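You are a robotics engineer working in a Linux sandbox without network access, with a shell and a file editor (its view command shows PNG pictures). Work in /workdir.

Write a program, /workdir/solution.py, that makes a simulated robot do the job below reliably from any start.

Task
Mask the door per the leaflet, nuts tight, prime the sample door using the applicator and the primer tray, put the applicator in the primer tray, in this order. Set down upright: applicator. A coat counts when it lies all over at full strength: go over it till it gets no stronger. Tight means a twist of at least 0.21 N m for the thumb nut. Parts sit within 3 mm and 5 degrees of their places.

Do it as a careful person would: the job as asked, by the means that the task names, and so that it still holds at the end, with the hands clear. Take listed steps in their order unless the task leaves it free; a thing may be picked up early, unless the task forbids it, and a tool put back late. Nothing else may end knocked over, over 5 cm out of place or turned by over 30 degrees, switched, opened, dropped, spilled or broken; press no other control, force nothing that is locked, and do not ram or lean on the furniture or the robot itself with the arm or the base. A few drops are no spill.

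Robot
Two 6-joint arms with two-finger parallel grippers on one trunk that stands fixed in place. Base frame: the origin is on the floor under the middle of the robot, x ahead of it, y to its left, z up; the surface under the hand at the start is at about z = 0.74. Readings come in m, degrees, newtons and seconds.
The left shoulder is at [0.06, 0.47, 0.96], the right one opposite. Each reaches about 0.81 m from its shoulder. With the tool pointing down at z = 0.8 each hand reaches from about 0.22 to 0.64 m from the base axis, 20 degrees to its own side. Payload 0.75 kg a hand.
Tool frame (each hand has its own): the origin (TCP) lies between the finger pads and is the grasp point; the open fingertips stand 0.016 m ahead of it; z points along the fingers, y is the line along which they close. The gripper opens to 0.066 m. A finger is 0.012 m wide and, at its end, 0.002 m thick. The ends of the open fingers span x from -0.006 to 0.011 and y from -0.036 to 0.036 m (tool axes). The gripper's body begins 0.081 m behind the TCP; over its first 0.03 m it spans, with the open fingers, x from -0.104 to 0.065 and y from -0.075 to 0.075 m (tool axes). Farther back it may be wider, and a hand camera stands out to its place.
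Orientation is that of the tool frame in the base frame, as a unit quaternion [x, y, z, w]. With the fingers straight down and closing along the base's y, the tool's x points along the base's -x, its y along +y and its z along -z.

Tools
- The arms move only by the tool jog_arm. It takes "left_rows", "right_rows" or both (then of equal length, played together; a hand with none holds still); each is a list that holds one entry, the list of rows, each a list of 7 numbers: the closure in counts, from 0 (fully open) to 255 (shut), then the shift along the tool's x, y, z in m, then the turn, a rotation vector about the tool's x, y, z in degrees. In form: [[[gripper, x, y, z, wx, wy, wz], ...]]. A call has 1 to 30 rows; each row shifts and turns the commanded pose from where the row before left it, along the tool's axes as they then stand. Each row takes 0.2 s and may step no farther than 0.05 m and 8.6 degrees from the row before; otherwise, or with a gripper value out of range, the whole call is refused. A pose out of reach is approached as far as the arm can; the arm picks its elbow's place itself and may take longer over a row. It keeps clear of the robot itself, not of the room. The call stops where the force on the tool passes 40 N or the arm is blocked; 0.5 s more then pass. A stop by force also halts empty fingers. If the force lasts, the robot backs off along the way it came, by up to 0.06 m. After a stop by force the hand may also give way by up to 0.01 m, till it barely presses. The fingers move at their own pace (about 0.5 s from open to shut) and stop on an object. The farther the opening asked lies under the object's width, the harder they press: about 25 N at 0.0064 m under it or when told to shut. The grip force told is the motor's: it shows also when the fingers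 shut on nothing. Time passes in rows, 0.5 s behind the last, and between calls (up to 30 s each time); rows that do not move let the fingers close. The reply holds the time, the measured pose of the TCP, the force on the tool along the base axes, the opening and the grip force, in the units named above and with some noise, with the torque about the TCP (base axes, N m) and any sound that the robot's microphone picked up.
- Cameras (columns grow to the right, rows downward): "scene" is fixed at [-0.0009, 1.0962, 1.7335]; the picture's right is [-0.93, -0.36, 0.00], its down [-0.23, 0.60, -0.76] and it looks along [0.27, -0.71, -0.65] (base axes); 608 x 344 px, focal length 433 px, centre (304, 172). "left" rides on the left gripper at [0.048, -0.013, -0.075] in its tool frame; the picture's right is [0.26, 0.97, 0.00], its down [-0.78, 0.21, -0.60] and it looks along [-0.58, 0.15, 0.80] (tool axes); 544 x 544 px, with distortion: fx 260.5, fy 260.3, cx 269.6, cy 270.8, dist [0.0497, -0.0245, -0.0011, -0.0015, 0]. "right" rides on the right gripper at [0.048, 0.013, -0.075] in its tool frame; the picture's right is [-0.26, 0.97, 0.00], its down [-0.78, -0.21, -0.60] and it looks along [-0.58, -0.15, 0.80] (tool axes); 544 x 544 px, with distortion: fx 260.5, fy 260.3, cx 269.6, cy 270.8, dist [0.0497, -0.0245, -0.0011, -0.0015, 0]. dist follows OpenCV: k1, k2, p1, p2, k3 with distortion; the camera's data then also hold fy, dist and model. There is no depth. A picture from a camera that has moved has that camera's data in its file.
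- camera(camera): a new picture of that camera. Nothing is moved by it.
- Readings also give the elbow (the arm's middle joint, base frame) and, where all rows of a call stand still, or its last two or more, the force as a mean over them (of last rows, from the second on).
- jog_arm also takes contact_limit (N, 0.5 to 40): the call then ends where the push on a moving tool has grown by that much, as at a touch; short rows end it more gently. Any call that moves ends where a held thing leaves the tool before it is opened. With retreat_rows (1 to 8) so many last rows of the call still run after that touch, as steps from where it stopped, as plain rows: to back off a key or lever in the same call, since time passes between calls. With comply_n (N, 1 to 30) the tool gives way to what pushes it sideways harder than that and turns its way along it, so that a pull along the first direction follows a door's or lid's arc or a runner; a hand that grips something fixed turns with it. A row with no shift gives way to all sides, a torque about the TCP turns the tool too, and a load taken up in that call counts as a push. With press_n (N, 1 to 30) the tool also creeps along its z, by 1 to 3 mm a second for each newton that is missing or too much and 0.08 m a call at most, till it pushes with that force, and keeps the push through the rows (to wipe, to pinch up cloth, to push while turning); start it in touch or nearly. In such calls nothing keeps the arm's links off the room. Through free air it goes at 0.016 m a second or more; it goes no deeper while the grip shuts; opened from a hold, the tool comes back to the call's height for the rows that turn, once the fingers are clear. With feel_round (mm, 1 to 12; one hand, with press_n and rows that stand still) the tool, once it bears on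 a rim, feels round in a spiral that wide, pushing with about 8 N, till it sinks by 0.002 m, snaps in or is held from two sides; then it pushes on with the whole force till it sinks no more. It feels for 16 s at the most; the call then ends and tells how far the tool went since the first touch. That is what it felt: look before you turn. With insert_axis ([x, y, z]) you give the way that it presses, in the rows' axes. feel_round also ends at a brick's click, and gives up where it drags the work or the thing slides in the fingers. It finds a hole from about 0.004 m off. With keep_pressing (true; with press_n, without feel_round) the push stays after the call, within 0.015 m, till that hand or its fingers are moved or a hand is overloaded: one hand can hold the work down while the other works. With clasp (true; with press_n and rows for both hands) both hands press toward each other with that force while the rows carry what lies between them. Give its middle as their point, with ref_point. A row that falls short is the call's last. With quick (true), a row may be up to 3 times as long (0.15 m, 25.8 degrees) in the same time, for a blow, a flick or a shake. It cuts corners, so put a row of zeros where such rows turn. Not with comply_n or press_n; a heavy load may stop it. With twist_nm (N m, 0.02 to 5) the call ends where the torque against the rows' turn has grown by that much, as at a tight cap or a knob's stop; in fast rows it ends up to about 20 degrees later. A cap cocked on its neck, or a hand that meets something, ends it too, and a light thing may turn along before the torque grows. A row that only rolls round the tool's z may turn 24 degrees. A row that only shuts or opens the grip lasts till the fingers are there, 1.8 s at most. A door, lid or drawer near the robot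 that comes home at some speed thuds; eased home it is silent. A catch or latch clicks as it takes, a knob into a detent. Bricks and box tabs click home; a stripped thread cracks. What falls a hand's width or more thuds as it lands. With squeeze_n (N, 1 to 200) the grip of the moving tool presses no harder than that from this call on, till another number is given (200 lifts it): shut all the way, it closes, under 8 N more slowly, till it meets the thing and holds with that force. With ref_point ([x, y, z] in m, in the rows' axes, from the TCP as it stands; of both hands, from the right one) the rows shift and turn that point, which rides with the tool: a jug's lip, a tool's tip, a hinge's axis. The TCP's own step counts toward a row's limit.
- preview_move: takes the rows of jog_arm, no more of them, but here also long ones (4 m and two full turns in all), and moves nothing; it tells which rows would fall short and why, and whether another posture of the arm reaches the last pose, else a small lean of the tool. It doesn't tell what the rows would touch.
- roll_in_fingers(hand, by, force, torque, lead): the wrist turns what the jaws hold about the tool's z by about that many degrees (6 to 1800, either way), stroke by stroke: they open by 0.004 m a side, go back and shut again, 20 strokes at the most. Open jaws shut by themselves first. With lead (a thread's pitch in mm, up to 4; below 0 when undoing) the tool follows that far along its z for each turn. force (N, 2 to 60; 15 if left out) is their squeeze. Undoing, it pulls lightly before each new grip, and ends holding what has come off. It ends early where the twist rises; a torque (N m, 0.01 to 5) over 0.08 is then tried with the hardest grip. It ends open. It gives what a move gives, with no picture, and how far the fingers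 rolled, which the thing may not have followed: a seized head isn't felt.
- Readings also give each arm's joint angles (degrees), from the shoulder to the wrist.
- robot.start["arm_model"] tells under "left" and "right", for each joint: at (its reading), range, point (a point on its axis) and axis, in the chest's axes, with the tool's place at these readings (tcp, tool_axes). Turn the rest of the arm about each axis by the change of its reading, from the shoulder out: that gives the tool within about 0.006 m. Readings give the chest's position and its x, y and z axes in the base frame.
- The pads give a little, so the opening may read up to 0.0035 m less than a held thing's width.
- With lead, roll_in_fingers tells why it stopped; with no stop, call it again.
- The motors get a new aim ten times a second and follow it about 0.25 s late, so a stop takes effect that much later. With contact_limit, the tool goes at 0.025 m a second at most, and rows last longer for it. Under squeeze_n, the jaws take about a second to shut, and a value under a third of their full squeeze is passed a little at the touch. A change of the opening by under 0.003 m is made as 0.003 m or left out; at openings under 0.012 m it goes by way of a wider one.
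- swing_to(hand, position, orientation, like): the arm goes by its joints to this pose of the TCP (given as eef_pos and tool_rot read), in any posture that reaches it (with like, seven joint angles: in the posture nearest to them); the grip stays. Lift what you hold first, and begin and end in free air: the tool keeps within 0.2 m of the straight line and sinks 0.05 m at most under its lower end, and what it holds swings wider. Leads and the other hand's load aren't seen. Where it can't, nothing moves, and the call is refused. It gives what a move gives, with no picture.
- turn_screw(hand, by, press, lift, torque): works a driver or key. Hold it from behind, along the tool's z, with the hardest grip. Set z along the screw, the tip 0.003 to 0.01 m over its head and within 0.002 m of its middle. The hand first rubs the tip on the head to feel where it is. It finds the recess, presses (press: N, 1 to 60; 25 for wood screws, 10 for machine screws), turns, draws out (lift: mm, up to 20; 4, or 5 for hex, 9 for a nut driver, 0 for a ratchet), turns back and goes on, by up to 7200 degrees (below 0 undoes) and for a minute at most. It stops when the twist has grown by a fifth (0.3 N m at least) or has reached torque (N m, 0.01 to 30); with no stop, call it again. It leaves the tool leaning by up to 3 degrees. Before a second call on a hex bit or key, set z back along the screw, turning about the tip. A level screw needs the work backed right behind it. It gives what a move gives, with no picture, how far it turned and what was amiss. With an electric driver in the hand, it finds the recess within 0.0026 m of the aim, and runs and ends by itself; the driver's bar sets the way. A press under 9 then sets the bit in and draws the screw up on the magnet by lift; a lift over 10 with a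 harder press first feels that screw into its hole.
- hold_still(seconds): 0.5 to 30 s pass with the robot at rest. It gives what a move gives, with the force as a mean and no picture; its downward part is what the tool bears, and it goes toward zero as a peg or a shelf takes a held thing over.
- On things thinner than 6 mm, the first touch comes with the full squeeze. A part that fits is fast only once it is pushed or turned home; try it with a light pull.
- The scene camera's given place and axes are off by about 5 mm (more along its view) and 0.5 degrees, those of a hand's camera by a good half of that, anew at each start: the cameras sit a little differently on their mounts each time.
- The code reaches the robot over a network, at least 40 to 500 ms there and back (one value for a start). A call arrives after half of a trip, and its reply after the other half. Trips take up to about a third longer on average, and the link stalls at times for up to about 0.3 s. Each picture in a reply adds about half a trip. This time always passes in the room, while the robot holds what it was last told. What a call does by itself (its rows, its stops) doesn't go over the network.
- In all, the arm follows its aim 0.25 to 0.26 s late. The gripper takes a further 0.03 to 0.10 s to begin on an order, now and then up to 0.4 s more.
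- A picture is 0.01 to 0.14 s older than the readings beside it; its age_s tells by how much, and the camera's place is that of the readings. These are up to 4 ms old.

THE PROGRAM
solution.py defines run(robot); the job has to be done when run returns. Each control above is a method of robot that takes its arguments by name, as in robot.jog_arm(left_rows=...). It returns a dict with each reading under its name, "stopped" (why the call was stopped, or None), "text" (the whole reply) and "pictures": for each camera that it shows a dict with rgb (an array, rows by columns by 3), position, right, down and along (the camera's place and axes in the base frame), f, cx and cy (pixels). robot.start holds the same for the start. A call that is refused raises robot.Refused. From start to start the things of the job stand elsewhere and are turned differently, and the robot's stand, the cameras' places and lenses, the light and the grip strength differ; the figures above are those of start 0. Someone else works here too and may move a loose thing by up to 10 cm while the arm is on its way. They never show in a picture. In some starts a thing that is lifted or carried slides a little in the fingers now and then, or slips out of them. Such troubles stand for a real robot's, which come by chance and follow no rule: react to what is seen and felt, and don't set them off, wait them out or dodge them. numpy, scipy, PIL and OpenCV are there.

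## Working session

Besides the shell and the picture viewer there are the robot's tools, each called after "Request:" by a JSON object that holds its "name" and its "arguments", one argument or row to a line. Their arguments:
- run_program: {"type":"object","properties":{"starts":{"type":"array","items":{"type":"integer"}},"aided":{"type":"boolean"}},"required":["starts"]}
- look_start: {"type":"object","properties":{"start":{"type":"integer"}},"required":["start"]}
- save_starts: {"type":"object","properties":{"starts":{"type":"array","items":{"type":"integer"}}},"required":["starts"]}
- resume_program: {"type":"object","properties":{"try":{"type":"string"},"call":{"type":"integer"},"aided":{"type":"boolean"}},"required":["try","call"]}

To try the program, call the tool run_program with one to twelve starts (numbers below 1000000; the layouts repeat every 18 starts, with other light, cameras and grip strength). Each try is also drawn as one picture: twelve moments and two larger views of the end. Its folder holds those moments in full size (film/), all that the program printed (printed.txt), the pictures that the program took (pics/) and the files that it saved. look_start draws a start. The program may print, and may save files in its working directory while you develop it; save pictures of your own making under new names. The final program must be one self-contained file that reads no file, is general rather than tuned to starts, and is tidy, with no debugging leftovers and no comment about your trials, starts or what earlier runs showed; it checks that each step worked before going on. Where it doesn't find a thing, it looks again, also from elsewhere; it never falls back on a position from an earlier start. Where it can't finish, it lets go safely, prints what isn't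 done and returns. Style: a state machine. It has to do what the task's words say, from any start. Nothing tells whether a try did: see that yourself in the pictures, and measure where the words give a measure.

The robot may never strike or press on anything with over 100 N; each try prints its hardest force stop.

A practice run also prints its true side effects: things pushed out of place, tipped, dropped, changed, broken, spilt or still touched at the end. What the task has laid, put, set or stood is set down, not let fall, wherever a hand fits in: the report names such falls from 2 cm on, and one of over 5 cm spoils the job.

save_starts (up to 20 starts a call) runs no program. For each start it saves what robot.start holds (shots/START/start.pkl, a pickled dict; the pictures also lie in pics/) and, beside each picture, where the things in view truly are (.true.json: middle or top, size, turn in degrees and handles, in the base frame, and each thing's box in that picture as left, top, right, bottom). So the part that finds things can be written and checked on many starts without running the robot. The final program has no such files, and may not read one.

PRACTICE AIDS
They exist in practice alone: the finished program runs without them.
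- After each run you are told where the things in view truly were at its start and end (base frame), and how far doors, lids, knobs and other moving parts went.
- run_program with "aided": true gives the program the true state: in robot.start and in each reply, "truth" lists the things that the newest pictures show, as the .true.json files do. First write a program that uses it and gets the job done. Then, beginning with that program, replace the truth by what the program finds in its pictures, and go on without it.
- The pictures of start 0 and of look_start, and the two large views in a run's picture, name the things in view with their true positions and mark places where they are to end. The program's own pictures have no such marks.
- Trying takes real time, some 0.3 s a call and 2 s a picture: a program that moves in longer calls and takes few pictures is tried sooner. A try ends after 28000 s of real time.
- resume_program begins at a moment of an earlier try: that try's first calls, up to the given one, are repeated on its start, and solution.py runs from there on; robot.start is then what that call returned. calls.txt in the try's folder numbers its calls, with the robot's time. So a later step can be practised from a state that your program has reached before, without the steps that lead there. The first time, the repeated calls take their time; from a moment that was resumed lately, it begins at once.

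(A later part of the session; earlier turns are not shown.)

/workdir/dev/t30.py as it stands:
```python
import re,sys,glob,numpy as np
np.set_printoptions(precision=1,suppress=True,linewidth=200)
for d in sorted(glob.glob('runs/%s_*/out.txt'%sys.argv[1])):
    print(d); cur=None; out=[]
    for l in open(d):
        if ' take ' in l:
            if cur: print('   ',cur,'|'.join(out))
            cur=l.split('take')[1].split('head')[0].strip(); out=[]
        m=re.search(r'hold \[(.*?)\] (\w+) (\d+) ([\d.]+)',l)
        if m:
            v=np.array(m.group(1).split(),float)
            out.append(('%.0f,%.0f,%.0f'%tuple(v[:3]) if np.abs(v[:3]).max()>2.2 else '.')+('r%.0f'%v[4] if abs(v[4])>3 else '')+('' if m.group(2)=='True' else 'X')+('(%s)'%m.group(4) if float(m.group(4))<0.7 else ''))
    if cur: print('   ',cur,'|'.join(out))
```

```bash
cd /workdir && cat src/f_cell.py
```

```text
from e_bench import *


# ---------------------------------------------------------------- the work cell

TABLE_HEIGHT, TABLE_EDGE = 0.74, -0.185
LONGEST_SLIDE = 0.012  # in the fingers, before a thing is gripped anew


def panel_poses(turn, margin):
    """Poses of the pad at this turn: in the middle of the panel, then in each corner at a margin from the walls."""
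    room = PANEL - np.abs(rot_z(turn)[:2, :2]) @ PAD - 2 * margin
    return [frame(rot_z(turn), (x, y, PANEL_TOP)) for x, y in [(0, 0), *rectangle(*room)]]


class Cell:
    """The robot with all that it has found out about the table."""

    def __init__(self, robot):
        self.robot = robot
        self.base = inverse(frame(at=self.door_place() + TABLE_HEIGHT * UP))
        self.arms = [Arm(robot, name, self.base) for name in ('left', 'right')]
        self.fixed = fixed_boxes(self.base)
        self.leaflet = [(np.eye(4), (0.2, -0.32, 0), (0.4, 0.35, 0.12)), (np.eye(4), (0.26, -0.32, 0), (0.4, 0.35, 0.28))]
        self.things = []
        self.views = []

    def door_place(self):
        """Roughly where the door lies, in the base frame with the table at height zero."""
        pictures = self.robot.start['pictures']
        for _ in range(3):
            views = [View(p, shifted(camera_pose(p), -TABLE_HEIGHT * UP), colour_cast(p['rgb'])) for p in pictures.values()]
            score, pose = max((best_places([view], 'wood', DOOR.prisms[0][0], DOOR_TOP, (0.15, -0.5), (0.85, 0.5),
                                           np.arange(-30, 31, 5) * DEG, 1, 0.005)[0] for view in views),
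                              key=lambda found: found[0])
            if score > 0.45:
                return pose[:3, 3]
            pictures = {name: self.robot.camera(camera=name)['pictures'][name] for name in pictures}
        raise Trouble('the door is not to be seen')

    def loose(self, kind):
        return [thing for thing in self.things if thing.kind is kind and not thing.mounted]

    def space(self, *without):
        return Space(self.fixed + self.leaflet + [box for t in self.things if t not in without for box in t.boxes()])

    # -- getting about

    def swept(self, arm):
        """Points on the hand and on its load."""
        points = hand_points(round(max(arm.width, OPEN_WIDTH * (1 - arm.closure / 255)), 3))
        if arm.load:
            carried = apply(inverse(arm.hold), arm.load.kind.shape.points)
            points = np.r_[points, np.c_[carried, np.zeros(len(carried))]]
        return points

    def park(self, arm):
        if not arm.parked:
            arm.closure = 0
            goal = frame(pointing(-arm.side * 20 * DEG), apply(self.base, (0.30, arm.side * 0.47, 1.0)))
            arm.swing(route(arm, goal, self.space(), self.swept(arm)), 1.3, False)
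            arm.parked = True

    def travel(self, arm, goal, pace=1.0, rest=True):
        """Moves an arm by a free way, with the other one parked."""
        for other in self.arms:
            if other is not arm:
                self.park(other)
        arm.swing(route(arm, goal, self.space(arm.load), self.swept(arm)), pace, rest)

    # -- looking

    def calibration_poses(self, arm, count):
        """The readings for looks at the door that tell most about the arm's errors."""
        random, space, choices = np.random.default_rng(len(self.views)), self.space(), []
        for _ in range(3000):
            lean, bank, roll, distance = random.uniform((-15, -25, -100, 0.2), (50, 25, 100, 0.3))
            axes = pointing(arm.bearing(np.zeros(3)), lean * DEG, bank * DEG) @ rot_z(roll * DEG)
            tool = sighted(arm, axes, DOOR_TOP * UP, distance)
            read, hand = arm.solve(tool), hand_points(OPEN_WIDTH)
            if read is not None and min(space.clearance(shifted(tool, by), hand) for by in ((0.05, 0, 0), -0.05 * UP)) >= 0.03:
                back = inverse(arm.camera_at(read))
                slopes = np.array([change_of(np.eye(4), arm.camera_at(read, arm.errors + 1e-3 * error) @ back)
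                                   for error in np.diag(arm.SPREAD)]) / np.repeat([3e-7, 1.5e-6], 3)
                choices.append((read, slopes @ slopes.T))
                if len(choices) == 120:
                    break
        known, chosen = np.eye(len(arm.SPREAD)), []
        while choices and len(chosen) < count:
            read, gain = choices.pop(np.argmax([np.linalg.slogdet(known + gain)[1] for _, gain in choices]))
            known += gain
            chosen.append(read)
        return chosen

    def calibrate(self, arm):
        """Looks at the bare door from all round to learn where the hand and its camera truly are."""
        poses, views = self.calibration_poses(arm, 10), []
        while poses:
            arm.swing([poses.pop(np.argmin([np.abs(read - arm.read).max() for read in poses]))], 1.3, False)
            view, guess = arm.look(), np.eye(4)
            if len(arm.sightings) < 2:
                guess = best_places([view], 'wood', DOOR.prisms[0][0], DOOR_TOP, (-0.25, -0.25), (0.25, 0.25),
                                    np.arange(-10, 11, 5) * DEG, 1, 0.004)[0][1]
            fit = Fit(DOOR, guess, [view], [0.03] * 3 + [0.08] * 3, (30, 16, 8, 4, 3))
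            if fit.count > 100 and fit.share > 0.7:
                arm.sight(view, fit)
            views.append(view)
        for view in views:
            view.pose = arm.camera_at(view.read)
        self.views += views

    def scan(self, arm, swerve=0.0):
        """Looks over the arm's side of the table from above."""
        for x, y in ((-0.19, 0.0), (-0.15, 0.16), (0.08, 0.18), (0.06, 0.44), (-0.12, 0.40)):
            tool = viewpoint(arm, self.space(), np.array([x, arm.side * y, 0]), 0.33, 5 * DEG, swerve)
            if tool is not None:
                self.travel(arm, tool, 1.3, False)
                self.views.append(arm.look())

    def past_others(self, pose, view, *without):
        """The view without the things that stand higher than this pose and may hide it."""
        return view.past([solid for thing in self.things if thing not in without and thing.pose[2, 3] > pose[2, 3] + 0.004
                          for solid in thing.solids()])

    def locate(self, kind, views, guesses, *without):
        """The sound fits of things of a kind near these poses, apart from one another and the rest; best first."""
        space, middle, fits = self.space(*without), np.array([[0, 0, kind.shape.prisms[0][2], 0.004]]), []
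        for guess in guesses:
            near = [self.past_others(guess, view, *without) for view in clearest(views, apply(guess, middle[0, :3]), 5)]
            fit = refit(kind, guess, near) if near and space.clearance(guess, middle, False) > 0 else None
            if fit and np.linalg.norm((fit.pose - guess)[:3, 3]) < 0.025:
                fits.append(fit)
        for fit in sorted(fits, key=lambda fit: -fit.share * fit.fill):
            if space.clearance(fit.pose, middle, False) > 0:
                space = Space(space.boxes + Thing(kind, fit.pose).boxes())
                yield fit

    def take_stock(self):
        """Renews the list of loose things from the views; tells whether all have been found."""
        before, self.things = self.things, [thing for thing in self.things if thing.mounted]
        for kind in KINDS:
            guesses = [thing.pose for thing in before if thing.kind is kind and not thing.mounted]
            wanted = kind.count - sum(thing.kind is kind for thing in self.things)
            if wanted:
                fits = self.locate(kind, self.views, guesses + likely_places(kind, self.views, TABLE_LOW, TABLE_HIGH, 0))
                self.things += [Thing(kind, fit.pose) for fit in list(fits)[:wanted]]
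        return len(self.things) == sum(kind.count for kind in KINDS)

    def check(self, thing, view, reaches):
        """Updates a resting thing's pose from a view; tells whether it shows there, and no better elsewhere."""
        fit = refit(thing.kind, thing.pose, [self.past_others(thing.pose, view, thing)], reaches)
        if fit and fit.share * fit.fill < 0.65:
            middle, floor = thing.pose[:2, 3], thing.pose[2, 3]
            guesses = likely_places(thing.kind, [view], middle - 0.25, middle + 0.25, floor)
            for rival in self.locate(thing.kind, [view], guesses, thing):
                if rival.count > 1.2 * fit.count and np.linalg.norm((rival.pose - fit.pose)[:3, 3]) > 0.01:
                    return False
        if fit:
            thing.pose = fit.pose
        return fit is not None

    def look(self, arm):
        """A view from the hand. It also tells how a load sits in the fingers, in which it may have slid down."""
        thing, view = arm.load, arm.look()
        if thing:
            if not arm.holding:
                raise Trouble(f'the {thing.kind.name} is not in the fingers')
            tool, best = arm.tool_at(view.read), None
            for slide in (0, 0.007, 0.014, 0.021):
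                fit = Fit(thing.kind.shape, shifted(tool @ inverse(arm.hold), -slide * UP), [view],
                          [0.004, 0.001, 0.004, 1 * DEG, 4 * DEG, 1 * DEG], axes=tool[:3, :3])
                if best is None or fit.count > 1.2 * best.count + 2:
                    best = fit
                if best.share > 0.7:
                    break
            if best.sound:
                arm.hold = inverse(best.pose) @ tool
            thing.pose = arm.tool @ inverse(arm.hold)
        return view

    def watch(self, arm, thing, reaches=(30, 16, 8, 4, 3)):
        """Makes sure that a resting thing and its neighbours are still where they were."""
        view = self.look(arm)
        if not self.check(thing, view, reaches):
            raise Trouble(f'the {thing.kind.name} is not where it was')
        for other in self.things:
            if not other.mounted and other not in (thing, arm.load) and np.linalg.norm((other.pose - thing.pose)[:3, 3]) < 0.2:
                hiding = [solid for t in self.things if t is not other for solid in t.solids()]
                if filled(other.kind.shape, other.pose, [view.past(hiding)]) < 0.25:
                    raise Trouble(f'the {other.kind.name} is not where it was')

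    # -- handling

    def take(self, arm, thing, grasp):
        """Picks a thing up, looking at it on the way down."""
        arm.closure = 0
        self.travel(arm, backed_off(thing.pose @ grasp.tool))
        self.watch(arm, thing)
        arm.closure = closure_for(grasp.opening)
        arm.glide(shifted(thing.pose @ grasp.tool, 0.002 * UP))
        self.watch(arm, thing, (16, 8, 4, 3))
        arm.settle(thing.pose @ grasp.tool, 0.0018, thing.kind.pad)
        arm.grip(0)
        if abs(arm.width + 0.001 - grasp.span) > 0.004:
            raise Trouble(f'the fingers have missed the {thing.kind.name}')
        arm.load, arm.grasp, arm.hold = thing, grasp, inverse(thing.pose) @ arm.tool
        arm.glide(shifted(arm.tool, 0.03 * UP))
        self.look(arm)

    def hover(self, arm, pose, height):
        """Carries the load to a height over this pose and sees how it sits in the fingers there."""
        self.travel(arm, shifted(pose @ arm.hold, (height + 0.015) * UP), rest=False)
        self.look(arm)
        arm.glide(shifted(pose @ arm.hold, height * UP))
        self.look(arm)

    def release(self, arm):
        arm.grip(arm.grasp.opening)
        arm.load = None
        arm.glide(backed_off(arm.tool))

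    def set_down(self, arm, pose):
        """Lowers the load till it stands at this pose, and lets go."""
        thing = arm.load
        arm.glide(shifted(pose @ arm.hold, -0.004 * UP), 0.004)
        thing.pose = arm.tool @ inverse(arm.hold)
        if thing.pose[2, 3] - pose[2, 3] > 0.007:
            raise Trouble(f'the {thing.kind.name} has met something on its way down')
        thing.pose = shifted(pose, (thing.pose - pose)[:3, 3] * (1, 1, 0))
        self.release(arm)
        self.watch(arm, thing)

    def put(self, arm, station):
        pose = station.best(arm, arm.grasp)[1][0]
        self.hover(arm, pose, 0.015)
        self.set_down(arm, pose)

    def station(self, thing, poses, period=None):
        """A choice of single poses, each also turned by the thing's period or by another."""
        return Station([[turned] for pose in poses for turned in thing.kind.alike(pose, period)], self.space(thing))

    def resting_places(self, thing):
        """Stations where a thing can be left for a while; a wet one only on the panel."""
        kind, space, poses = thing.kind, self.space(thing), []
        turns = np.arange(0, max(kind.period - DEG, DEG), 30 * DEG)
        if not thing.wet:
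            rim = np.c_[kind.shape.points, np.full(len(kind.shape.points), 0.015)]
            for x, y, turn in itertools.product((-0.12, -0.05, 0.03), (-0.34, -0.26, -0.21, -0.17, 0.17, 0.21, 0.26), turns):
                pose = frame(rot_z(turn), (x, y, 0))
                if apply(pose, rim[:, :3])[:, 0].min() > TABLE_EDGE and space.clearance(pose, rim, False) > 0:
                    poses.append(pose)
        if thing.wet or kind is THUMB_NUT:
            poses += [pose for turn in turns for pose in panel_poses(turn, 0.007)]
        if kind is SIDE and len(self.loose(SIDE)) == 2 and not self.loose(END):  # across the end shields' handles
            poses += [frame(rot_z(side * 90 * DEG), (0, 0, DOOR_TOP + 0.018)) for side in (1, -1)]
        return [Station([[turned] for turned in kind.alike(pose)], space) for pose in poses]

    def plan(self, thing, here, goals, later):
        """The first leg of the best way to the goals: cost, arm, grasp, and the resting place if it needs one."""
        best = (*best_leg(self.arms, thing.kind, [here, *goals], later), None)
        if best[0] > REGRASP_COST * (1.3 + len(later)):
            for place in self.resting_places(thing):
                onward = best_leg(self.arms, thing.kind, [*goals, place], later)[0] + REGRASP_COST
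                if onward < best[0]:
                    cost, arm, grasp = best_leg(self.arms, thing.kind, [here, place])
                    best = min(best, (cost + onward, arm, grasp, place), key=lambda option: option[0])
        return best

    def holder(self):
        return next((arm for arm in self.arms if arm.load), None)

    def put_aside(self, arm, onward=lambda place: 0):
        """Leaves the load at the resting place that costs least with the onward way from it."""
        best = cheapest([(place.best(arm, arm.grasp)[0], place) for place in self.resting_places(arm.load)], onward)
        if best is None:
            raise Trouble(f'there is no place to leave the {arm.load.kind.name}')
        self.put(arm, best[1])

    def fetch(self, thing, goals, later=()):
        """Gets a thing into a hand that can work with it at all the goals; gives that arm and the first goal's poses."""
        arm = self.holder()
        if arm and (np.linalg.norm((arm.hold - arm.grasp.tool)[:3, 3]) > LONGEST_SLIDE or
                    max(goal.best(arm, arm.grasp)[0] for goal in goals) > 1.5 * REGRASP_COST):
            self.put_aside(arm, lambda place: min(100, best_leg(self.arms, thing.kind, [*goals, place], later)[0]))
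        for _ in range(3):
            if not self.holder():
                here = self.station(thing, [thing.pose])
                _, arm, grasp, place = self.plan(thing, here, goals, later)
                if arm is None:
                    break
                thing.pose = here.best(arm, grasp)[1][0]
                self.take(arm, thing, grasp)
                if place:
                    self.put(arm, place)
        if not self.holder():
            raise Trouble(f'the {thing.kind.name} cannot be brought to its place')
        return arm, goals[0].best(arm, arm.grasp)[1]
```

```bash
cd /workdir && cat src/g_job.py
```

```text
from f_cell import *


# ---------------------------------------------------------------- masking

NUT_SEAT, NUT_START, PITCH = DOOR_TOP + 2 * PLATE, 0.044, 0.00125
STROKE_OPENING, KNURL = 0.044, 18 * DEG
TIGHT = 0.21  # newton metres


class Seat:
    """The place of a part that goes over posts, and how far below their tips it lies."""

    def __init__(self, name, kind, pose, depth):
        self.name, self.kind, self.pose, self.depth = name, kind, pose, depth
        self.part = None
        self.tight = kind is not THUMB_NUT

    def offsets(self, pose):
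        """How far each hole of the part at this pose lies from its place."""
        holes = self.kind.shape.holes
        return min((apply(pose, holes) - apply(goal, holes) for goal in self.kind.alike(self.pose)), key=np.linalg.norm)


def leaflet_seats():
    """The parts in the order in which they go on."""
    ends = [Seat(f'{name} end shield', END, frame(at=(0, side * PIN_Y, DOOR_TOP)), PIN_TOP - DOOR_TOP)
            for name, side in (('left', 1), ('right', -1))]
    flanks = [Seat(f'{name} side shield', SIDE, frame(rot_z(-side * 90 * DEG), (side * (POST_X - HOLE_Y), 0, DOOR_TOP)),
                   STUD_TOP - DOOR_TOP) for name, side in (('far', 1), ('near', -1))]
    nuts = [Seat(f'{name} thumb nut', THUMB_NUT, frame(at=(side * POST_X, 0, NUT_START)), STUD_TOP - NUT_START)
            for name, side in (('far', 1), ('near', -1))]
    return ends + flanks + nuts


def feel(arm, top, shifts, wiggle, **options):
    """Moves the load by these shifts from where it has the tool at the top pose, turning it to and fro."""
    part = top @ inverse(arm.hold)
    with contextlib.suppress(Stopped):
        arm.trace([nudged(part, np.r_[by, wiggle * np.sin(1.1 * k) * UP]) @ arm.hold for k, by in enumerate(shifts)]
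                  + [shifted(top, shifts[-1][2] * UP)], **options)


def thread_on(cell, arm, seat, goal):
    """Feels the held part onto its posts, circling as it sinks, and lowers it all the way."""
    part = arm.load
    cell.hover(arm, goal, seat.depth + 0.005)
    for radius, wiggle in ((0.0012, 0.2), (0.0025, 0.5), (0.003, 0.7), (0.004, 1.0), (0.005, 1.3)):
        top = shifted(goal @ arm.hold, seat.depth * UP)
        with contextlib.suppress(Stopped):
            arm.settle(shifted(top, 0.003 * UP), 0.001, inverse(arm.hold)[:3, 3], 0.1 if seat.kind.period else 0.01, 4)
        feel(arm, top, [*np.outer([0.001, -0.001, -0.003], UP), *spiral((0.0007, radius), (0.003, 0.006), 2.5)], wiggle * DEG)
        cell.look(arm)
        if seat.offsets(part.pose)[:, 2].max() < seat.depth - 0.002:
            feel(arm, top, spiral((0.001, 0.001), (0.006, seat.depth + 0.001), 1 + 60 * seat.depth), wiggle * DEG, free=False)
            cell.look(arm)
            if seat.offsets(part.pose)[:, 2].max() < min(0.005, seat.depth - 0.003):
                return
        arm.glide(shifted(arm.tool, (top[2, 3] + 0.007 - arm.tool[2, 3]) * UP), free=False)
        cell.look(arm)
    raise Trouble(f'the {seat.name} does not go onto its posts')


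def sits(cell, arm, seat, part):
    """Looks whether the part lies at its seat, from nearby and then from farther off."""
    for distance in (None, 0.2):
        if distance:
            cell.travel(arm, viewpoint(arm, cell.space(), seat.pose[:3, 3], distance, 20 * DEG))
        view = cell.past_others(part.pose, arm.look(), part)
        fit = Fit(part.kind.shape, part.pose, [view], [0.005] * 3 + [0.05, 0.05, 0.05 if part.kind.period else 1e-4])
        if fit.sound:
            part.pose = fit.pose
            if np.linalg.norm(seat.offsets(fit.pose), axis=1).max() < 0.0045:
                return True
    return False


def stroke_pose(nut, grasp, heading):
    return frame(rot_z(heading), nut.pose[:3, 3]) @ grasp.tool


def stroke_plan(cell, nut):
    """The arm, the grasp and the headings of the longest free clockwise stroke about the nut."""
    space, hand, best = cell.space(nut), hand_points(STROKE_OPENING), (0, None, None, None)
    for arm, grasp in itertools.product(cell.arms, THUMB_NUT.grasps):
        def free(heading):
            tool = stroke_pose(nut, grasp, heading)
            low = frame(tool[:3, :3], tool[:3, 3] + (NUT_SEAT - nut.pose[2, 3]) * UP)
            return max(effort(arm.solve(tool)), effort(arm.solve(low))) < 2.4 and space.clearance(low, hand) > 0.003

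        ahead = arm.bearing(nut.pose[:3, 3]) + (np.pi if grasp.lean < 0 else 0)
        for fine, run in itertools.groupby(ahead + np.arange(105, -106, -5) * DEG, free):
            headings = list(run)
            worth = fine * (headings[0] - headings[-1]) * np.cos(grasp.lean)
            if worth > best[0]:
                best = worth, arm, grasp, headings
    if best[0] < 12 * DEG:
        raise Trouble('no hand can turn the thumb nut')
    return best[1:]


def see_height(arm, nut):
    """Updates the height of a nut on its stud; tells whether it shows there."""
    fit = Fit(NUT, nut.pose, [arm.look()], [0.001, 0.001, 0.002, 0.005, 0.005, 1e-4], (8, 4, 3))
    if fit.sound:
        nut.pose[2, 3] = fit.pose[2, 3]
    return fit.sound


def swivel(arm, nut, grasp, headings, goal, **options):
    """Turns the hand round the nut from the nearest of these headings to the goal."""
    now = min(headings, key=lambda heading: np.linalg.norm(change_of(stroke_pose(nut, grasp, heading), arm.tool)))
    way = np.linspace(now, goal, 2 + int(abs(goal - now) / (8 * DEG)))[1:]
    arm.trace([stroke_pose(nut, grasp, heading) for heading in way], free=False, **options)


def stroke(arm, nut, grasp, headings, goal):
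    """Grips the nut and turns it; gives the twist that the wrist is left with, or None if the turn was stopped."""
    arm.closure = 255
    with contextlib.suppress(Stopped):
        swivel(arm, nut, grasp, headings, goal, rest=False)
    if arm.width < grasp.span - 0.006:
        raise Trouble('the fingers have slipped off the thumb nut')
    arm.closure, axis = closure_for(STROKE_OPENING), arm.tool[:3, 2]
    return None if arm.reply['stopped'] else np.dot(arm.reply[f'{arm.name}_ft_torque'], axis) / axis[2]


def run_down(cell, nut):
    """Turns a nut down, in short strokes toward the end, till the full grip slips round it.

    Gives the twist of the hardest strokes beyond that of the strokes in which the nut ran free.
    """
    arm, grasp, headings = stroke_plan(cell, nut)
    middle = np.mean(headings)
    arm.closure = closure_for(STROKE_OPENING)
    cell.travel(arm, backed_off(stroke_pose(nut, grasp, middle)))
    arm.glide(stroke_pose(nut, grasp, middle))
    free, near = [0.1], []
    turned = overrun = twist = unseen = 0
    while twist < TIGHT and overrun < 1700 * DEG:
        sweep = min(np.ptp(headings), max(50 * DEG, (nut.pose[2, 3] - NUT_SEAT - 0.0012) / PITCH * 360 * DEG))
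        swivel(arm, nut, grasp, headings, middle + sweep / 2)
        arm.settle(stroke_pose(nut, grasp, middle + sweep / 2), 0.002, THUMB_NUT.pad, 0.005, 3)
        unseen = 0 if see_height(arm, nut) else unseen + 1
        if unseen > 2 or turned - overrun > 10 * 360 * DEG:
            raise Trouble('the thumb nut is not seen to come down')
        short = min(KNURL, sweep / 2) * (len(near) % 3) / 3  # the twist of a slipping grip swells with each knurl
        low, felt = nut.pose[2, 3] < NUT_SEAT + 0.0025, stroke(arm, nut, grasp, headings, middle - sweep / 2 + short)
        if felt is not None:
            (near if low else free).append(felt)
        twist = sorted(near)[-3] - np.median(free) if len(near) >= 3 else 0
        turned, overrun = turned + sweep, overrun + sweep * low
        nut.pose[2, 3] = max(NUT_SEAT, nut.pose[2, 3] - PITCH * sweep / (360 * DEG))
    swivel(arm, nut, grasp, headings, middle)
    arm.glide(backed_off(arm.tool))
    return twist


# ---------------------------------------------------------------- priming

PATCHES = np.array([[(x + dx, y + dy, PANEL_TOP) for dx in np.linspace(-0.005, 0.005, 6) for dy in np.linspace(-0.006, 0.006, 6)]
                    for x in np.linspace(-0.033, 0.033, 4) for y in np.linspace(-0.06, 0.06, 5)])
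PRESS = 0.008  # how far below a surface the arm aims to press the pad on it
FULL_COAT, BARE_WOOD, STRONGER = 0.125, 0.24, 0.035  # in warmth of colour


def wipe_station(cell, applicator):
    """The middle of the panel and then its corners, for each way round that the pad can lie square in it."""
    return Station([panel_poses(turn, 0.0045) for turn in np.arange(4) * 90 * DEG], cell.space(applicator))


def rub(cell, arm, poses):
    """Lowers the pad at the first pose, slides it through the others and back, and lifts it."""
    tools = [shifted(pose @ arm.hold, -PRESS * UP) for pose in [*poses, poses[0]]]
    arm.glide(tools[0], 0.005, rest=False)
    height = (arm.tool @ inverse(arm.hold) - poses[0])[2, 3]
    if abs(height) > 0.006:
        raise Trouble('the applicator does not lie on the surface')
    arm.trace([tool for start, end in zip(tools, tools[1:]) for tool in line(start, end, 0.008)], rest=False, free=False)
    arm.glide(shifted(poses[0] @ arm.hold, 0.035 * UP), free=False)
    cell.look(arm)


def coat_warmth(cell, arm):
    """How warm in colour each patch of the panel is: primer is grey, wood is not. Looks past the applicator."""
    def past_hand(view):
        return view.past([apply(arm.tool_at(view.read) @ inverse(arm.hold), solid) for solid in APPLICATOR.solids])

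    def shown(view):
        view = view.past([solid for thing in cell.things if thing.mounted for solid in thing.solids()])
        pixels, depth = view.project(PATCHES)
        return pixels, (sample(view.blind.astype(np.float32), pixels, 1) < 0.01) & (depth > 0.03)

    trial, space, points, options = past_hand(arm.look()), cell.space(arm.load), cell.swept(arm), []
    for by in itertools.product(np.arange(-0.15, 0.16, 0.05), np.arange(-0.2, 0.21, 0.05), (0.04, 0.09)):
        tool = shifted(arm.tool, by)
        if effort(arm.solve(tool)) < 2 and space.clearance(tool, points) > 0.015:
            trial.pose = arm.camera_at(arm.solve(tool))
            options.append((tool, shown(trial)[1].mean(1) > 0.7, np.linalg.norm(by)))
    warmth = np.full(len(PATCHES), np.nan)
    for _ in range(min(5, len(options))):
        unseen = np.isnan(warmth)
        tool, expected, _ = options.pop(np.argmax([(o[1] & unseen).sum() - 4 * o[2] for o in options]))
        if (expected & unseen).any():
            cell.travel(arm, tool)
            view = past_hand(cell.look(arm))
            pixels, visible = shown(view)
            colour = np.minimum(sample(view.rgb, pixels) * view.balance, 232)
            for k in np.flatnonzero(unseen & (visible.mean(1) > 0.3)):
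                red, _, blue = np.median(colour[k, visible[k]], 0)
                warmth[k] = np.log((red + 1) / (blue + 1))
    return warmth


# ---------------------------------------------------------------- the state machine

class State(enum.Enum):
    CALIBRATE = enum.auto()
    SURVEY = enum.auto()
    MOUNT = enum.auto()
    TIGHTEN = enum.auto()
    DIP = enum.auto()
    WIPE = enum.auto()
    STOW = enum.auto()
    RECOVER = enum.auto()
    GIVE_UP = enum.auto()
    FINISH = enum.auto()
    DONE = enum.auto()


class Job:
    """Each state is the method of its name: it does one step, checks it and gives the next state."""

    PATIENCE = 5  # troubles in a row

    def __init__(self, robot):
        self.robot = robot
        self.cell = None
        self.state = State.CALIBRATE
        self.troubles = 0
        self.seats = leaflet_seats()
        self.dips = self.rounds = 0
        self.fresh = False
        self.warmth = None
        self.primed = self.stowed = False

    def run(self):
        while self.state is not State.DONE:
            self.step()

    def step(self):
        try:
            self.state = getattr(self, self.state.name.lower())()
        except (Trouble, self.robot.Refused) as trouble:
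            print(f'{self.state.name.lower()}: {trouble}')
            self.troubles += 1
            if self.state in (State.GIVE_UP, State.FINISH) or self.cell is None:
                self.report()
                self.state = State.DONE
            else:
                self.state = State.RECOVER if self.troubles <= self.PATIENCE else State.GIVE_UP

    def undone(self):
        """What is still to do, in order, each with its state."""
        steps = [(State.MOUNT, f'putting on the {seat.name}') for seat in self.seats if not seat.part]
        steps += [(State.TIGHTEN, f'tightening the {seat.name}') for seat in self.seats if not seat.tight]
        steps += [(State.WIPE if self.fresh else State.DIP, 'priming the door')] * (not self.primed)
        return steps + [(State.STOW, 'putting the applicator in the tray')] * (not self.stowed)

    def advance(self):
        self.troubles = 0
        return self.next_state()

    def next_state(self):
        return self.undone()[0][0] if self.undone() else State.FINISH

    def report(self):
        for _, step in self.undone():
            print('not done:', step)

    def some(self, kind):
        if not self.cell.loose(kind):
            raise Trouble(f'no {kind.name} has been found')
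        return self.cell.loose(kind)

    def the(self, kind):
        return self.some(kind)[0]

    def tray_station(self):
        return self.cell.station(self.the(PAD_TOOL), [shifted(self.the(PRIMER_TRAY).pose, PRIMER_TOP * UP)], 15 * DEG)

    def over_tray(self, also=(), later=()):
        """Brings the applicator over the tray and sees that the tray is still there."""
        cell, tray = self.cell, self.the(PRIMER_TRAY)
        arm, (pose,) = cell.fetch(self.the(PAD_TOOL), [self.tray_station(), *also], later)
        cell.hover(arm, pose, 0.03)
        cell.watch(arm, tray)
        pose = frame(pose[:3, :3], (*tray.pose[:2, 3], PRIMER_TOP))
        arm.glide(shifted(pose @ arm.hold, 0.014 * UP))
        cell.watch(arm, tray, (16, 8, 4, 3))
        return arm, pose

    # -- the states

    def calibrate(self):
        cell = self.cell = self.cell or Cell(self.robot)
        for arm in cell.arms:
            if len(arm.sightings) < 7:
                for each in cell.arms:
                    cell.park(each)
                cell.calibrate(arm)
                if len(arm.sightings) < 7:
                    raise Trouble(f'the {arm.name} hand has not seen the door often enough')
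                cell.scan(arm)
        cell.leaflet = leaflet_boxes(cell.views)
        return State.SURVEY

    def survey(self):
        cell = self.cell
        for swerve in (0, 45 * DEG, -45 * DEG):
            if swerve or not cell.views:
                for arm in sorted(cell.arms, key=lambda arm: arm.parked):
                    cell.scan(arm, swerve)
            if cell.take_stock():
                break
        cell.views = []
        for applicator in cell.loose(PAD_TOOL):
            applicator.wet = self.dips > 0
        return self.next_state()

    def mount(self):
        cell, seat = self.cell, next(seat for seat in self.seats if not seat.part)
        part = min(self.some(seat.kind), key=lambda part: (
            best_leg(cell.arms, seat.kind, [cell.station(part, [pose]) for pose in (part.pose, seat.pose)])[0],
            np.linalg.norm((part.pose - seat.pose)[:3, 3])))
        arm, (goal,) = cell.fetch(part, [cell.station(part, [seat.pose])])
        thread_on(cell, arm, seat, goal)
        cell.release(arm)
        arm.grip(OPEN_WIDTH)
        if not sits(cell, arm, seat, part):
            raise Trouble(f'the {seat.name} does not lie at its place')
        seat.part, part.pose, part.mounted = part, goal.copy(), True
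        return self.advance()

    def tighten(self):
        seat = next(seat for seat in self.seats if not seat.tight)
        twist = run_down(self.cell, seat.part)
        print(f'the {seat.name} is down and resists with {twist:.2f} N m')
        seat.tight = True
        return self.advance()

    def dip(self):
        cell, applicator = self.cell, self.the(PAD_TOOL)
        panel = cell.station(applicator, [pose for turn in np.arange(6) * 30 * DEG for pose in panel_poses(turn, 0.007)])
        arm, pose = self.over_tray([panel], [wipe_station(cell, applicator)])
        self.dips, applicator.wet = self.dips + 1, True
        rub(cell, arm, [shifted(pose, (x, y, 0)) for x, y in [(0, 0), *rectangle(0.008, 0.008)]])
        self.fresh = True
        return State.WIPE

    def wipe(self):
        cell, applicator = self.cell, self.the(PAD_TOOL)
        arm, (middle, *corners) = cell.fetch(applicator, [wipe_station(cell, applicator)], [self.tray_station()])
        cell.hover(arm, middle, 0.02)
        rub(cell, arm, [middle, *corners * 3, corners[0]])
        before, self.warmth, self.rounds = self.warmth, coat_warmth(cell, arm), self.rounds + 1
        warmest = np.nanmax(self.warmth)
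        settled = before is not None and not (before - self.warmth > STRONGER).any()
        self.primed = settled and warmest < (BARE_WOOD if self.dips > 1 else FULL_COAT)
        if not self.primed and self.rounds >= 6:
            return State.GIVE_UP
        self.fresh = warmest < FULL_COAT
        return self.advance()

    def stow(self):
        arm, pose = self.over_tray()
        self.cell.set_down(arm, pose)
        self.stowed = True
        return self.advance()

    def recover(self):
        """Frees the hands, then has everything looked for anew."""
        cell = self.cell
        for arm in cell.arms:
            if arm.holding:
                arm.glide(shifted(arm.tool, 0.03 * UP), free=False)
                cell.look(arm)
                cell.put_aside(arm)
            elif not arm.parked and arm.tool[2, 3] < 0.12:
                arm.load = None
                arm.grip(min(OPEN_WIDTH, max(arm.width + 0.016, 0.03)))
                arm.glide(backed_off(arm.tool), free=False)
            arm.load = None
        if any(len(arm.sightings) < 7 for arm in cell.arms):
            return State.CALIBRATE
        cell.views = []
        return State.SURVEY

    def give_up(self):
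        """Lowers what a hand still holds till it rests, and lets go."""
        arm = self.cell.holder()
        if arm:
            goal = arm.tool
            while arm.tool[2, 3] - goal[2, 3] < 0.008 and goal[2, 3] > 0:
                goal = shifted(goal, -0.008 * UP)
                arm.trace([goal], free=False)
            self.cell.release(arm)
        return State.FINISH

    def finish(self):
        for arm in self.cell.arms:
            self.cell.park(arm)
        self.report()
        return State.DONE


def run(robot):
    Job(robot).run()
```

```bash
cd /workdir && ls runs | tail -5; ls runs/028* | head -30; cat dev/y_log.py; cat dev/show.sh
```

```text
028_start68
028_start69
028_start72
028_start74
028_start77
runs/028_start53:
calls.txt
film
film.png
log.pkl
out.txt
pics
printed.txt
rep.pkl
solution.py
state_0063.pkl
state_0087.pkl
state_0109.pkl
state_0135.pkl
state_0156.pkl
state_0178.pkl
state_0202.pkl
state_0328.pkl
state_0404.pkl
state_0424.pkl
state_0459.pkl
state_0475.pkl
state_0491.pkl
state_0522.pkl

runs/028_start55:
calls.txt
film
film.png
log.pkl
from g_job import *
import pickle,time,builtins,traceback,faulthandler
np.set_printoptions(precision=2,suppress=True,linewidth=200)
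KN={k.name:k for k in KINDS}
MM=np.repeat([1000,1/DEG],3); LOG=[]; REP=[]; CALLS=[0]; T0=time.time(); SIM=[0]
_OUT=open('out.txt','w')
def say(*a): builtins.print('%4d'%CALLS[0],*[round(float(x),3) if isinstance(x,(float,np.floating)) else x for x in a],file=_OUT,flush=True)
def print(*a): say('!!',*a); builtins.print(*a)
class Spy:
    def __init__(s,robot): s.r=robot; s.start=robot.start; s.Refused=robot.Refused
    def __getattr__(s,k):
        f=getattr(s.r,k)
        def g(**kw):
            CALLS[0]+=1; faulthandler.dump_traceback_later(4000,exit=True,file=_OUT); r=f(**kw); faulthandler.dump_traceback_later(3000,exit=True,file=_OUT); SIM[0]=r.get('time_s',SIM[0])
            if k!='camera': REP.append(dict({q:v for q,v in r.items() if q not in('pictures','text')},n=CALLS[0],kw=kw))
            if r.get('stopped'): say('STOP',r['stopped'][:130],[r[a+'_contact_force'] for a in('left','right') if a+'_rows' in kw])
            for l in r['text'].split('\n'):
                if 'sound' in l or 'heard' in l: say('SOUND',l)
            return r
        return g
def wrap(owner,name,after):
    f=owner[name] if isinstance(owner,dict) else getattr(owner,name)
    def g(*a,**kw): return after(f,*a,**kw)
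    if isinstance(owner,dict): owner[name]=g
    else: setattr(owner,name,g)
def _look(f,a):
    v=f(a); LOG.append(dict(rgb=cv2.imencode('.jpg',v.rgb,[1,97,cv2.IMWRITE_JPEG_SAMPLING_FACTOR,cv2.IMWRITE_JPEG_SAMPLING_FACTOR_444])[1],pose=v.pose,focal=v.focal,centre=v.centre,cast=a.cast,blind=np.packbits(v.blind),arm=a.name,tool=a.tool_at(v.read),n=CALLS[0],width=a.width,load=a.load and a.load.kind.name,hold=a.hold)); v.log=LOG[-1]; return v
wrap(Arm,'look',_look)
FITS=[]; ALL=[]
def _fit(f,s,*a,**kw): f(s,*a,**kw); FITS[:]=[s]; ALL.append(s)
wrap(Fit,'__init__',_fit)
def fs(): s=FITS[0]; return '%d %.2f %.2f'%(s.count,s.share,getattr(s,'fill',-1))
def _check(f,c,t,*a):
    p=t.pose; ALL.clear(); r=f(c,t,*a); FITS[:]=ALL[:1]; say('  check',t.kind.name,change_of(p,t.pose)*MM if r else 'GONE',fs()); return r
wrap(Cell,'check',_check)
def _hold(f,c,a):
    h=a.hold; ALL.clear(); r=f(c,a); FITS[:]=sorted(ALL,key=lambda x:-x.count)[:1]
    if a.load: say('  hold',change_of(inverse(h),inverse(a.hold))*MM,h is not a.hold,fs(),'w',a.width,'at',a.load.pose[:3,3]*1000)
    return r
wrap(Cell,'look',_hold)
def _take(f,c,a,t,g):
    say('take',t.kind.name,a.name,'lean',round(g.lean/DEG),'head',round(g.heading/DEG),'at',t.pose[:3,3]*1000,round(yaw_of(t.pose)/DEG)); f(c,a,t,g); say('  miss',change_of(g.tool,a.hold)*MM,'grip',a.reply[a.name+'_grip_force'])
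wrap(Cell,'take',_take)
def _set(f,c,a,p):
    say('set_down',p[:3,3]*1000,round(yaw_of(p)/DEG)); f(c,a,p)
wrap(Cell,'set_down',_set)
def _rel(f,c,a):
    say('  release at',(a.tool@inverse(a.hold))[:3,3]*1000); f(c,a)
wrap(Cell,'release',_rel)
def _stock(f,c):
    for v in c.views: v.log['pose']=v.pose; v.log['stock']=CALLS[0]
    r=f(c); say('stock complete',r,' | '.join('%s %d %d %d %d'%(t.kind.name[:5],*t.pose[:3,3]*1000,yaw_of(t.pose)/DEG) for t in c.things if not t.mounted)); return r
wrap(Cell,'take_stock',_stock)
def _settle(f,a,goal,*r,**kw):
    n=CALLS[0]; ok=f(a,goal,*r,**kw)
    if not ok: say('  unsettled',change_of(goal,a.tool)*MM)
    return ok
wrap(Arm,'settle',_settle)
G=globals()
def _sits(f,c,a,s,p):
    r=f(c,a,s,p); say('  sits',r,s.offsets(p.pose).ravel()*1000,fs()); return r
wrap(G,'sits',_sits)
def _sp(f,c,n):
    a,g,h=r=f(c,n); say('  strokes',a.name,round(g.lean/DEG),round(h[0]/DEG),round(h[-1]/DEG)); return r
wrap(G,'stroke_plan',_sp)
def _stroke(f,a,n,g,h,goal):
    z=n.pose[2,3]; s=fs(); p=a.tool; t=f(a,n,g,h,goal); d=change_of(p@frame(at=THUMB_NUT.pad),a.tool@frame(at=THUMB_NUT.pad))*MM
    say('  stroke z %.1f'%(z*1000),s,'turn %.0f'%-d[5],'drift',d[:3],'twist',t,'w',a.width); return t
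wrap(G,'stroke',_stroke)
def _cw(f,c,a):
    r=f(c,a); say('  coat\n',r.reshape(4,5)); return r
wrap(G,'coat_warmth',_cw)
class Pk(pickle.Pickler):
    def persistent_id(s,o):
        if isinstance(o,Spy): return ('robot',)
        if isinstance(o,Kind): return ('kind',o.name)
        if isinstance(o,Grasp): return [('grasp',k.name,i) for k in KINDS for i,g in enumerate(k.grasps) if g is o][0]
        if isinstance(o,State): return ('state',o.name)
        if isinstance(o,type) and o.__name__ in('Job','Cell','Arm','Thing','Seat','View'): return ('class',o.__name__)
        if isinstance(o,dict) and 'pictures' in o and o['pictures']: return ('reply',{k:v for k,v in o.items() if k!='pictures'})
def flush(): pickle.dump(LOG,open('log.pkl','wb')); pickle.dump(REP,open('rep.pkl','wb'))
def save(job):
    if job.cell and not job.cell.views: Pk(open('state_%04d.pkl'%CALLS[0],'wb')).dump(job)
def restore(robot,path):
    spy=Spy(robot)
    class Un(pickle.Unpickler):
        def persistent_load(s,p): return {'robot':lambda:spy,'kind':lambda:KN[p[1]],'grasp':lambda:KN[p[1]].grasps[p[2]],'state':lambda:State[p[1]],'class':lambda:G[p[1]],'reply':lambda:p[1]}[p[0]]()
    CALLS[0]=int(path[-8:-4]); return Un(open('/workdir/runs/'+path,'rb')).load()
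def drive(job,until=lambda job:False):
    try:
        while job.state is not State.DONE and not until(job):
            save(job); say('==',job.state.name,'real %.0f cpu %.0f sim %.0f'%(time.time()-T0,time.process_time(),SIM[0])); job.step()
            flush()
        say('== END real %.0f cpu %.0f sim %.0f'%(time.time()-T0,time.process_time(),SIM[0]))
    except Exception: say(traceback.format_exc()); raise
    finally: flush(); faulthandler.cancel_dump_traceback_later()
def run(robot):
    import resource
    drive(Job(Spy(robot))); say('== RSS',resource.getrusage(resource.RUSAGE_SELF).ru_maxrss//1024)
#!/bin/bash
# compact view of a run's log
cat /workdir/runs/$1/out.txt | grep -v "  miss " | grep -v "  check.*\]" | awk '/stroke z/{ if ($4+0>37.3) next } {print}' | sed 's/(the readings are from after the stop).*//; s/the force on the tool passed its limit at//; s/ -1.00 / /; s/; the commanded pose is now the measured one//' | grep -v "${2:-XXXX}" | cut -c1-170
```

```bash
cd /workdir && for d in runs/028_*; do echo "#### $d"; grep -E "STOP|SOUND|!!|== END|RSS|unsettled" $d/out.txt | cut -c1-220 | grep -v unsettled; grep -A4 "coat" $d/out.txt | tail -4; done
```

```text
#### runs/028_start53
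 328 !! the far thumb nut is down and resists with 0.28 N m
 404 !! the near thumb nut is down and resists with 0.36 N m
 523 == END real 1345 cpu 86 sim 1301
 523 == RSS 261
 [[0.08 0.08 0.07 0.07 0.09]
 [0.05 0.03 0.02 0.02 0.05]
 [0.08 0.08 0.01 0.02 0.05]
 [0.05 0.04 0.05 0.07 0.09]]
#### runs/028_start55
 290 !! the far thumb nut is down and resists with 0.32 N m
 354 !! the near thumb nut is down and resists with 0.32 N m
 440 == END real 1142 cpu 81 sim 1148
 440 == RSS 262
 [[0.09 0.06 0.08 0.07 0.07]
 [0.04 0.   0.   0.   0.04]
 [0.05 0.   0.   0.   0.05]
 [0.08 0.05 0.05 0.06 0.07]]
#### runs/028_start57
 341 !! the far thumb nut is down and resists with 0.28 N m
 401 !! the near thumb nut is down and resists with 0.28 N m
 405 !! dip: the applicator is not where it was
 528 == END real 1381 cpu 91 sim 1365
 528 == RSS 261
 [[0.09 0.09 0.08 0.08 0.09]
 [0.06 0.05 0.05 0.06 0.07]
 [0.06 0.05 0.05 0.06 0.07]
 [0.09 0.08 0.08 0.09 0.1 ]]
#### runs/028_start58
 279 !! the far thumb nut is down and resists with 0.21 N m
 348 !! the near thumb nut is down and resists with 0.21 N m
 458 == END real 1231 cpu 79 sim 1232
 458 == RSS 261
 [[0.01 0.   0.   0.05 0.07]
 [0.   0.   0.   0.   0.  ]
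 [0.   0.   0.   0.   0.01]
 [0.03 0.   0.   0.02 0.09]]
#### runs/028_start61
 165 STOP stopped in row 17 (right hand): the force on the tool passed its limit at 40 N (the readings are from after the stop); the command [[0.3, 0.7, -0.9]]
 273 !! the far thumb nut is down and resists with 0.22 N m
 346 !! the near thumb nut is down and resists with 0.47 N m
 440 == END real 1196 cpu 86 sim 1157
 440 == RSS 261
 [[0.09 0.04 0.05 0.06 0.08]
 [0.   0.   0.   0.   0.  ]
 [0.   0.   0.   0.   0.  ]
 [0.03 0.   0.   0.   0.  ]]
#### runs/028_start63
 186 !! mount: the thumb nut is not where it was
 351 !! the far thumb nut is down and resists with 0.23 N m
 427 !! the near thumb nut is down and resists with 0.22 N m
 522 == END real 1530 cpu 95 sim 1575
 522 == RSS 261
 [[0.02 0.   0.   0.   0.05]
 [0.   0.   0.   0.   0.  ]
 [0.   0.   0.   0.   0.  ]
 [0.   0.   0.   0.   0.  ]]
#### runs/028_start64
  68 !! mount: the end shield is not where it was
 328 !! the far thumb nut is down and resists with 0.24 N m
 399 !! the near thumb nut is down and resists with 0.35 N m
 496 == END real 1322 cpu 97 sim 1278
 496 == RSS 262
 [[0.   0.   0.   0.   0.08]
 [0.   0.   0.   0.   0.  ]
 [0.   0.   0.   0.   0.  ]
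 [0.   0.   0.   0.   0.  ]]
#### runs/028_start68
 292 !! the far thumb nut is down and resists with 0.22 N m
 360 !! the near thumb nut is down and resists with 0.29 N m
 475 == END real 1266 cpu 87 sim 1234
 475 == RSS 263
 [[0.   0.   0.   0.06 0.09]
 [0.   0.   0.   0.   0.04]
 [0.   0.   0.   0.   0.05]
 [0.06 0.03 0.04 0.07 0.09]]
#### runs/028_start69
 283 !! the far thumb nut is down and resists with 0.24 N m
 351 !! the near thumb nut is down and resists with 0.21 N m
 367 !! dip: the primer tray is not where it was
 461 == END real 1226 cpu 80 sim 1181
 461 == RSS 270
 [[0.1  0.08 0.08 0.07 0.1 ]
 [0.05 0.   0.   0.   0.05]
 [0.08 0.03 0.   0.01 0.07]
 [0.09 0.09 0.08 0.07 0.1 ]]
#### runs/028_start72
 147 STOP stopped in row 10 (right hand): the force on the tool passed its limit at 40 N (the readings are from after the stop); the command [[-13.0, -5.7, -3.0]]
 397 !! the far thumb nut is down and resists with 0.24 N m
 480 !! the near thumb nut is down and resists with 0.22 N m
 570 == END real 1405 cpu 81 sim 1372
 570 == RSS 262
 [[0.11 0.08 0.08 0.06 0.11]
 [0.04 0.   0.   0.   0.03]
 [0.07 0.03 0.01 0.01 0.08]
 [0.08 0.1  0.07 0.08 0.09]]
#### runs/028_start74
 310 !! the far thumb nut is down and resists with 0.23 N m
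 385 !! the near thumb nut is down and resists with 0.27 N m
 388 !! dip: the applicator is not where it was
 510 == END real 1442 cpu 94 sim 1489
 510 == RSS 261
 [[0.04 0.03 0.03 0.05 0.06]
 [0.03 0.03 0.03 0.03 0.04]
 [0.03 0.03 0.03 0.03 0.04]
 [0.05 0.04 0.05 0.05 0.07]]
#### runs/028_start77
 175 !! mount: the thumb nut is not where it was
 258 STOP stopped in row 18 (right hand): the force on the tool passed its limit at 40 N (the readings are from after the stop); the command [[3.2, 7.7, 0.4]]
 343 !! the far thumb nut is down and resists with 0.27 N m
 412 !! the near thumb nut is down and resists with 0.23 N m
 507 == END real 1391 cpu 101 sim 1364
 507 == RSS 260
 [[0.   0.   0.   0.   0.07]
 [0.   0.   0.   0.   0.  ]
 [0.   0.   0.   0.   0.  ]
 [0.   0.   0.   0.   0.07]]
```

```bash
cd /workdir && python dev/t30.py 028 | cut -c1-200 | head -80
```

```text
runs/028_start53/out.txt
    end shield left lean 7 .|.|.|.|.
    end shield right lean -28 .|.|.|.|.
    side shield left lean -35 .|.|.|.|.
    side shield left lean -7 .|.|.|.|.
    thumb nut left lean 35 .|.|.|.|.
    thumb nut right lean 28 .|.|.|.|.
    applicator right lean -35 .|.|.|.|.|.|.|.
    applicator left lean 35 .(0.56)|.|.|.|.|.|.|.|.|.|.|.|.|.|.|.|.(0.62)|.(0.62)
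    applicator right lean -42 .|.|.|.|.(0.68)
runs/028_start55/out.txt
    end shield left lean 0 .|.|.|.|.
    end shield left lean -35 .|-1,-0,3|.|.|.
    side shield left lean -7 .|.|.|.|.
    side shield left lean 0 .|.|.|.|.
    thumb nut left lean -42 .|.|.|.|.
    thumb nut right lean 42 .r-3|.r4|.|.|.
    applicator right lean 7 .|-1,-0,4|.
    applicator left lean 42 .|.|.|.|.|.|.(0.47)|.(0.57)|.(0.56)|.(0.66)|.(0.66)|.(0.59)|.(0.56)|.(0.61)|.(0.56)|.(0.52)|.|.|.|.
runs/028_start57/out.txt
    end shield left lean 7 .|.|.|.|.
    end shield right lean -28 .|.|.|.|.
    side shield left lean -42 .|.|.|.|.
    side shield left lean -7 .|.|.|.|.
    thumb nut right lean 7 .|1,0,-4|.
    thumb nut left lean 35 .|.|.|.|.
    thumb nut right lean 28 .|.|.|.|.
    applicator right lean 42 
    applicator right lean 42 .|.|.|.|.|.|.|.
    applicator left lean 35 .(0.67)|.|.|.|.|.|.|.|.|.|.|.(0.64)|.(0.67)
    applicator right lean 49 .|.|.|.|.
runs/028_start58/out.txt
    end shield left lean -7 .|.|.|.|.
    end shield right lean -28 .|.|.|.|.
    side shield left lean 7 .|.|.|.|.
    side shield left lean 0 .|.|.|.|.
    thumb nut left lean 14 .|.|.|.|.
    thumb nut right lean 28 .|.|.|.|.
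    applicator right lean -42 .|.|.(0.68)|.(0.68)|.|.(0.62)|.|.
    applicator left lean 14 .|.|.|.|.|.|.|.|.|.|.|.|.|.|.
    applicator right lean -42 1,0,-2(0.69)|.(0.61)|.(0.64)|.(0.65)|.(0.68)
runs/028_start61/out.txt
    end shield left lean 0 .|.|.|.|.
    end shield right lean 21 .|.|.|.|.
    side shield left lean 14 .|.|.|.|.
    side shield left lean -7 .|.|.|.|.
    thumb nut right lean 49 .|.|.|.|.
    thumb nut right lean -28 .X(0.48)|.X(0.48)|.(0.57)|.(0.65)|.(0.65)
    applicator right lean 28 .|.|.|.|.|.|.|.
    applicator left lean 21 .(0.68)|.(0.65)|.|.|.|.|.|.|.|.|.
    applicator right lean -28 .|.|.|.|.
runs/028_start63/out.txt
    end shield left lean 0 .|.|.|.|.
    end shield right lean -21 .|.|.|.|.
    side shield left lean 14 .|.|.|.|.
    side shield left lean -7 .|.|.|.|.
    thumb nut right lean 49 .|.|.|.r-4|.r4
    thumb nut right lean 21 
    thumb nut right lean 21 .|.|.|.|.
    applicator right lean 28 .|.|.|.|.|.|.|.
    applicator left lean 21 .|.(0.68)|.(0.68)|.|.|.|.|.|.|.|.
    applicator right lean 28 .|.|.|.|.
runs/028_start64/out.txt
    end shield left lean 0 
    end shield left lean 0 .|.|.|.|.
    end shield right lean 21 .|.|.|.|.
    side shield left lean 14 .|.|.|.|.
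    side shield left lean -7 .|.|.|.|.
    thumb nut left lean 21 .|.|.|.|.r-4
    thumb nut right lean 21 .|.|.|.|.
    applicator right lean -35 .|.|.|.|.|.|.|.(0.67)
    applicator left lean 21 .|.|.|.|.|.(0.62)|.|.|.|.|.(0.67)|.|.
    applicator right lean -35 .|.|.|.|.
runs/028_start68/out.txt
    end shield left lean -7 .|.|.|.|.
    end shield right lean -35 .|.|.|.|.
    side shield left lean -14 .|.|.|.|.
    side shield left lean -7 .|.|.|.|.
    thumb nut right lean 7 .|.|.
    thumb nut left lean 21 .|.|.|.|.
```

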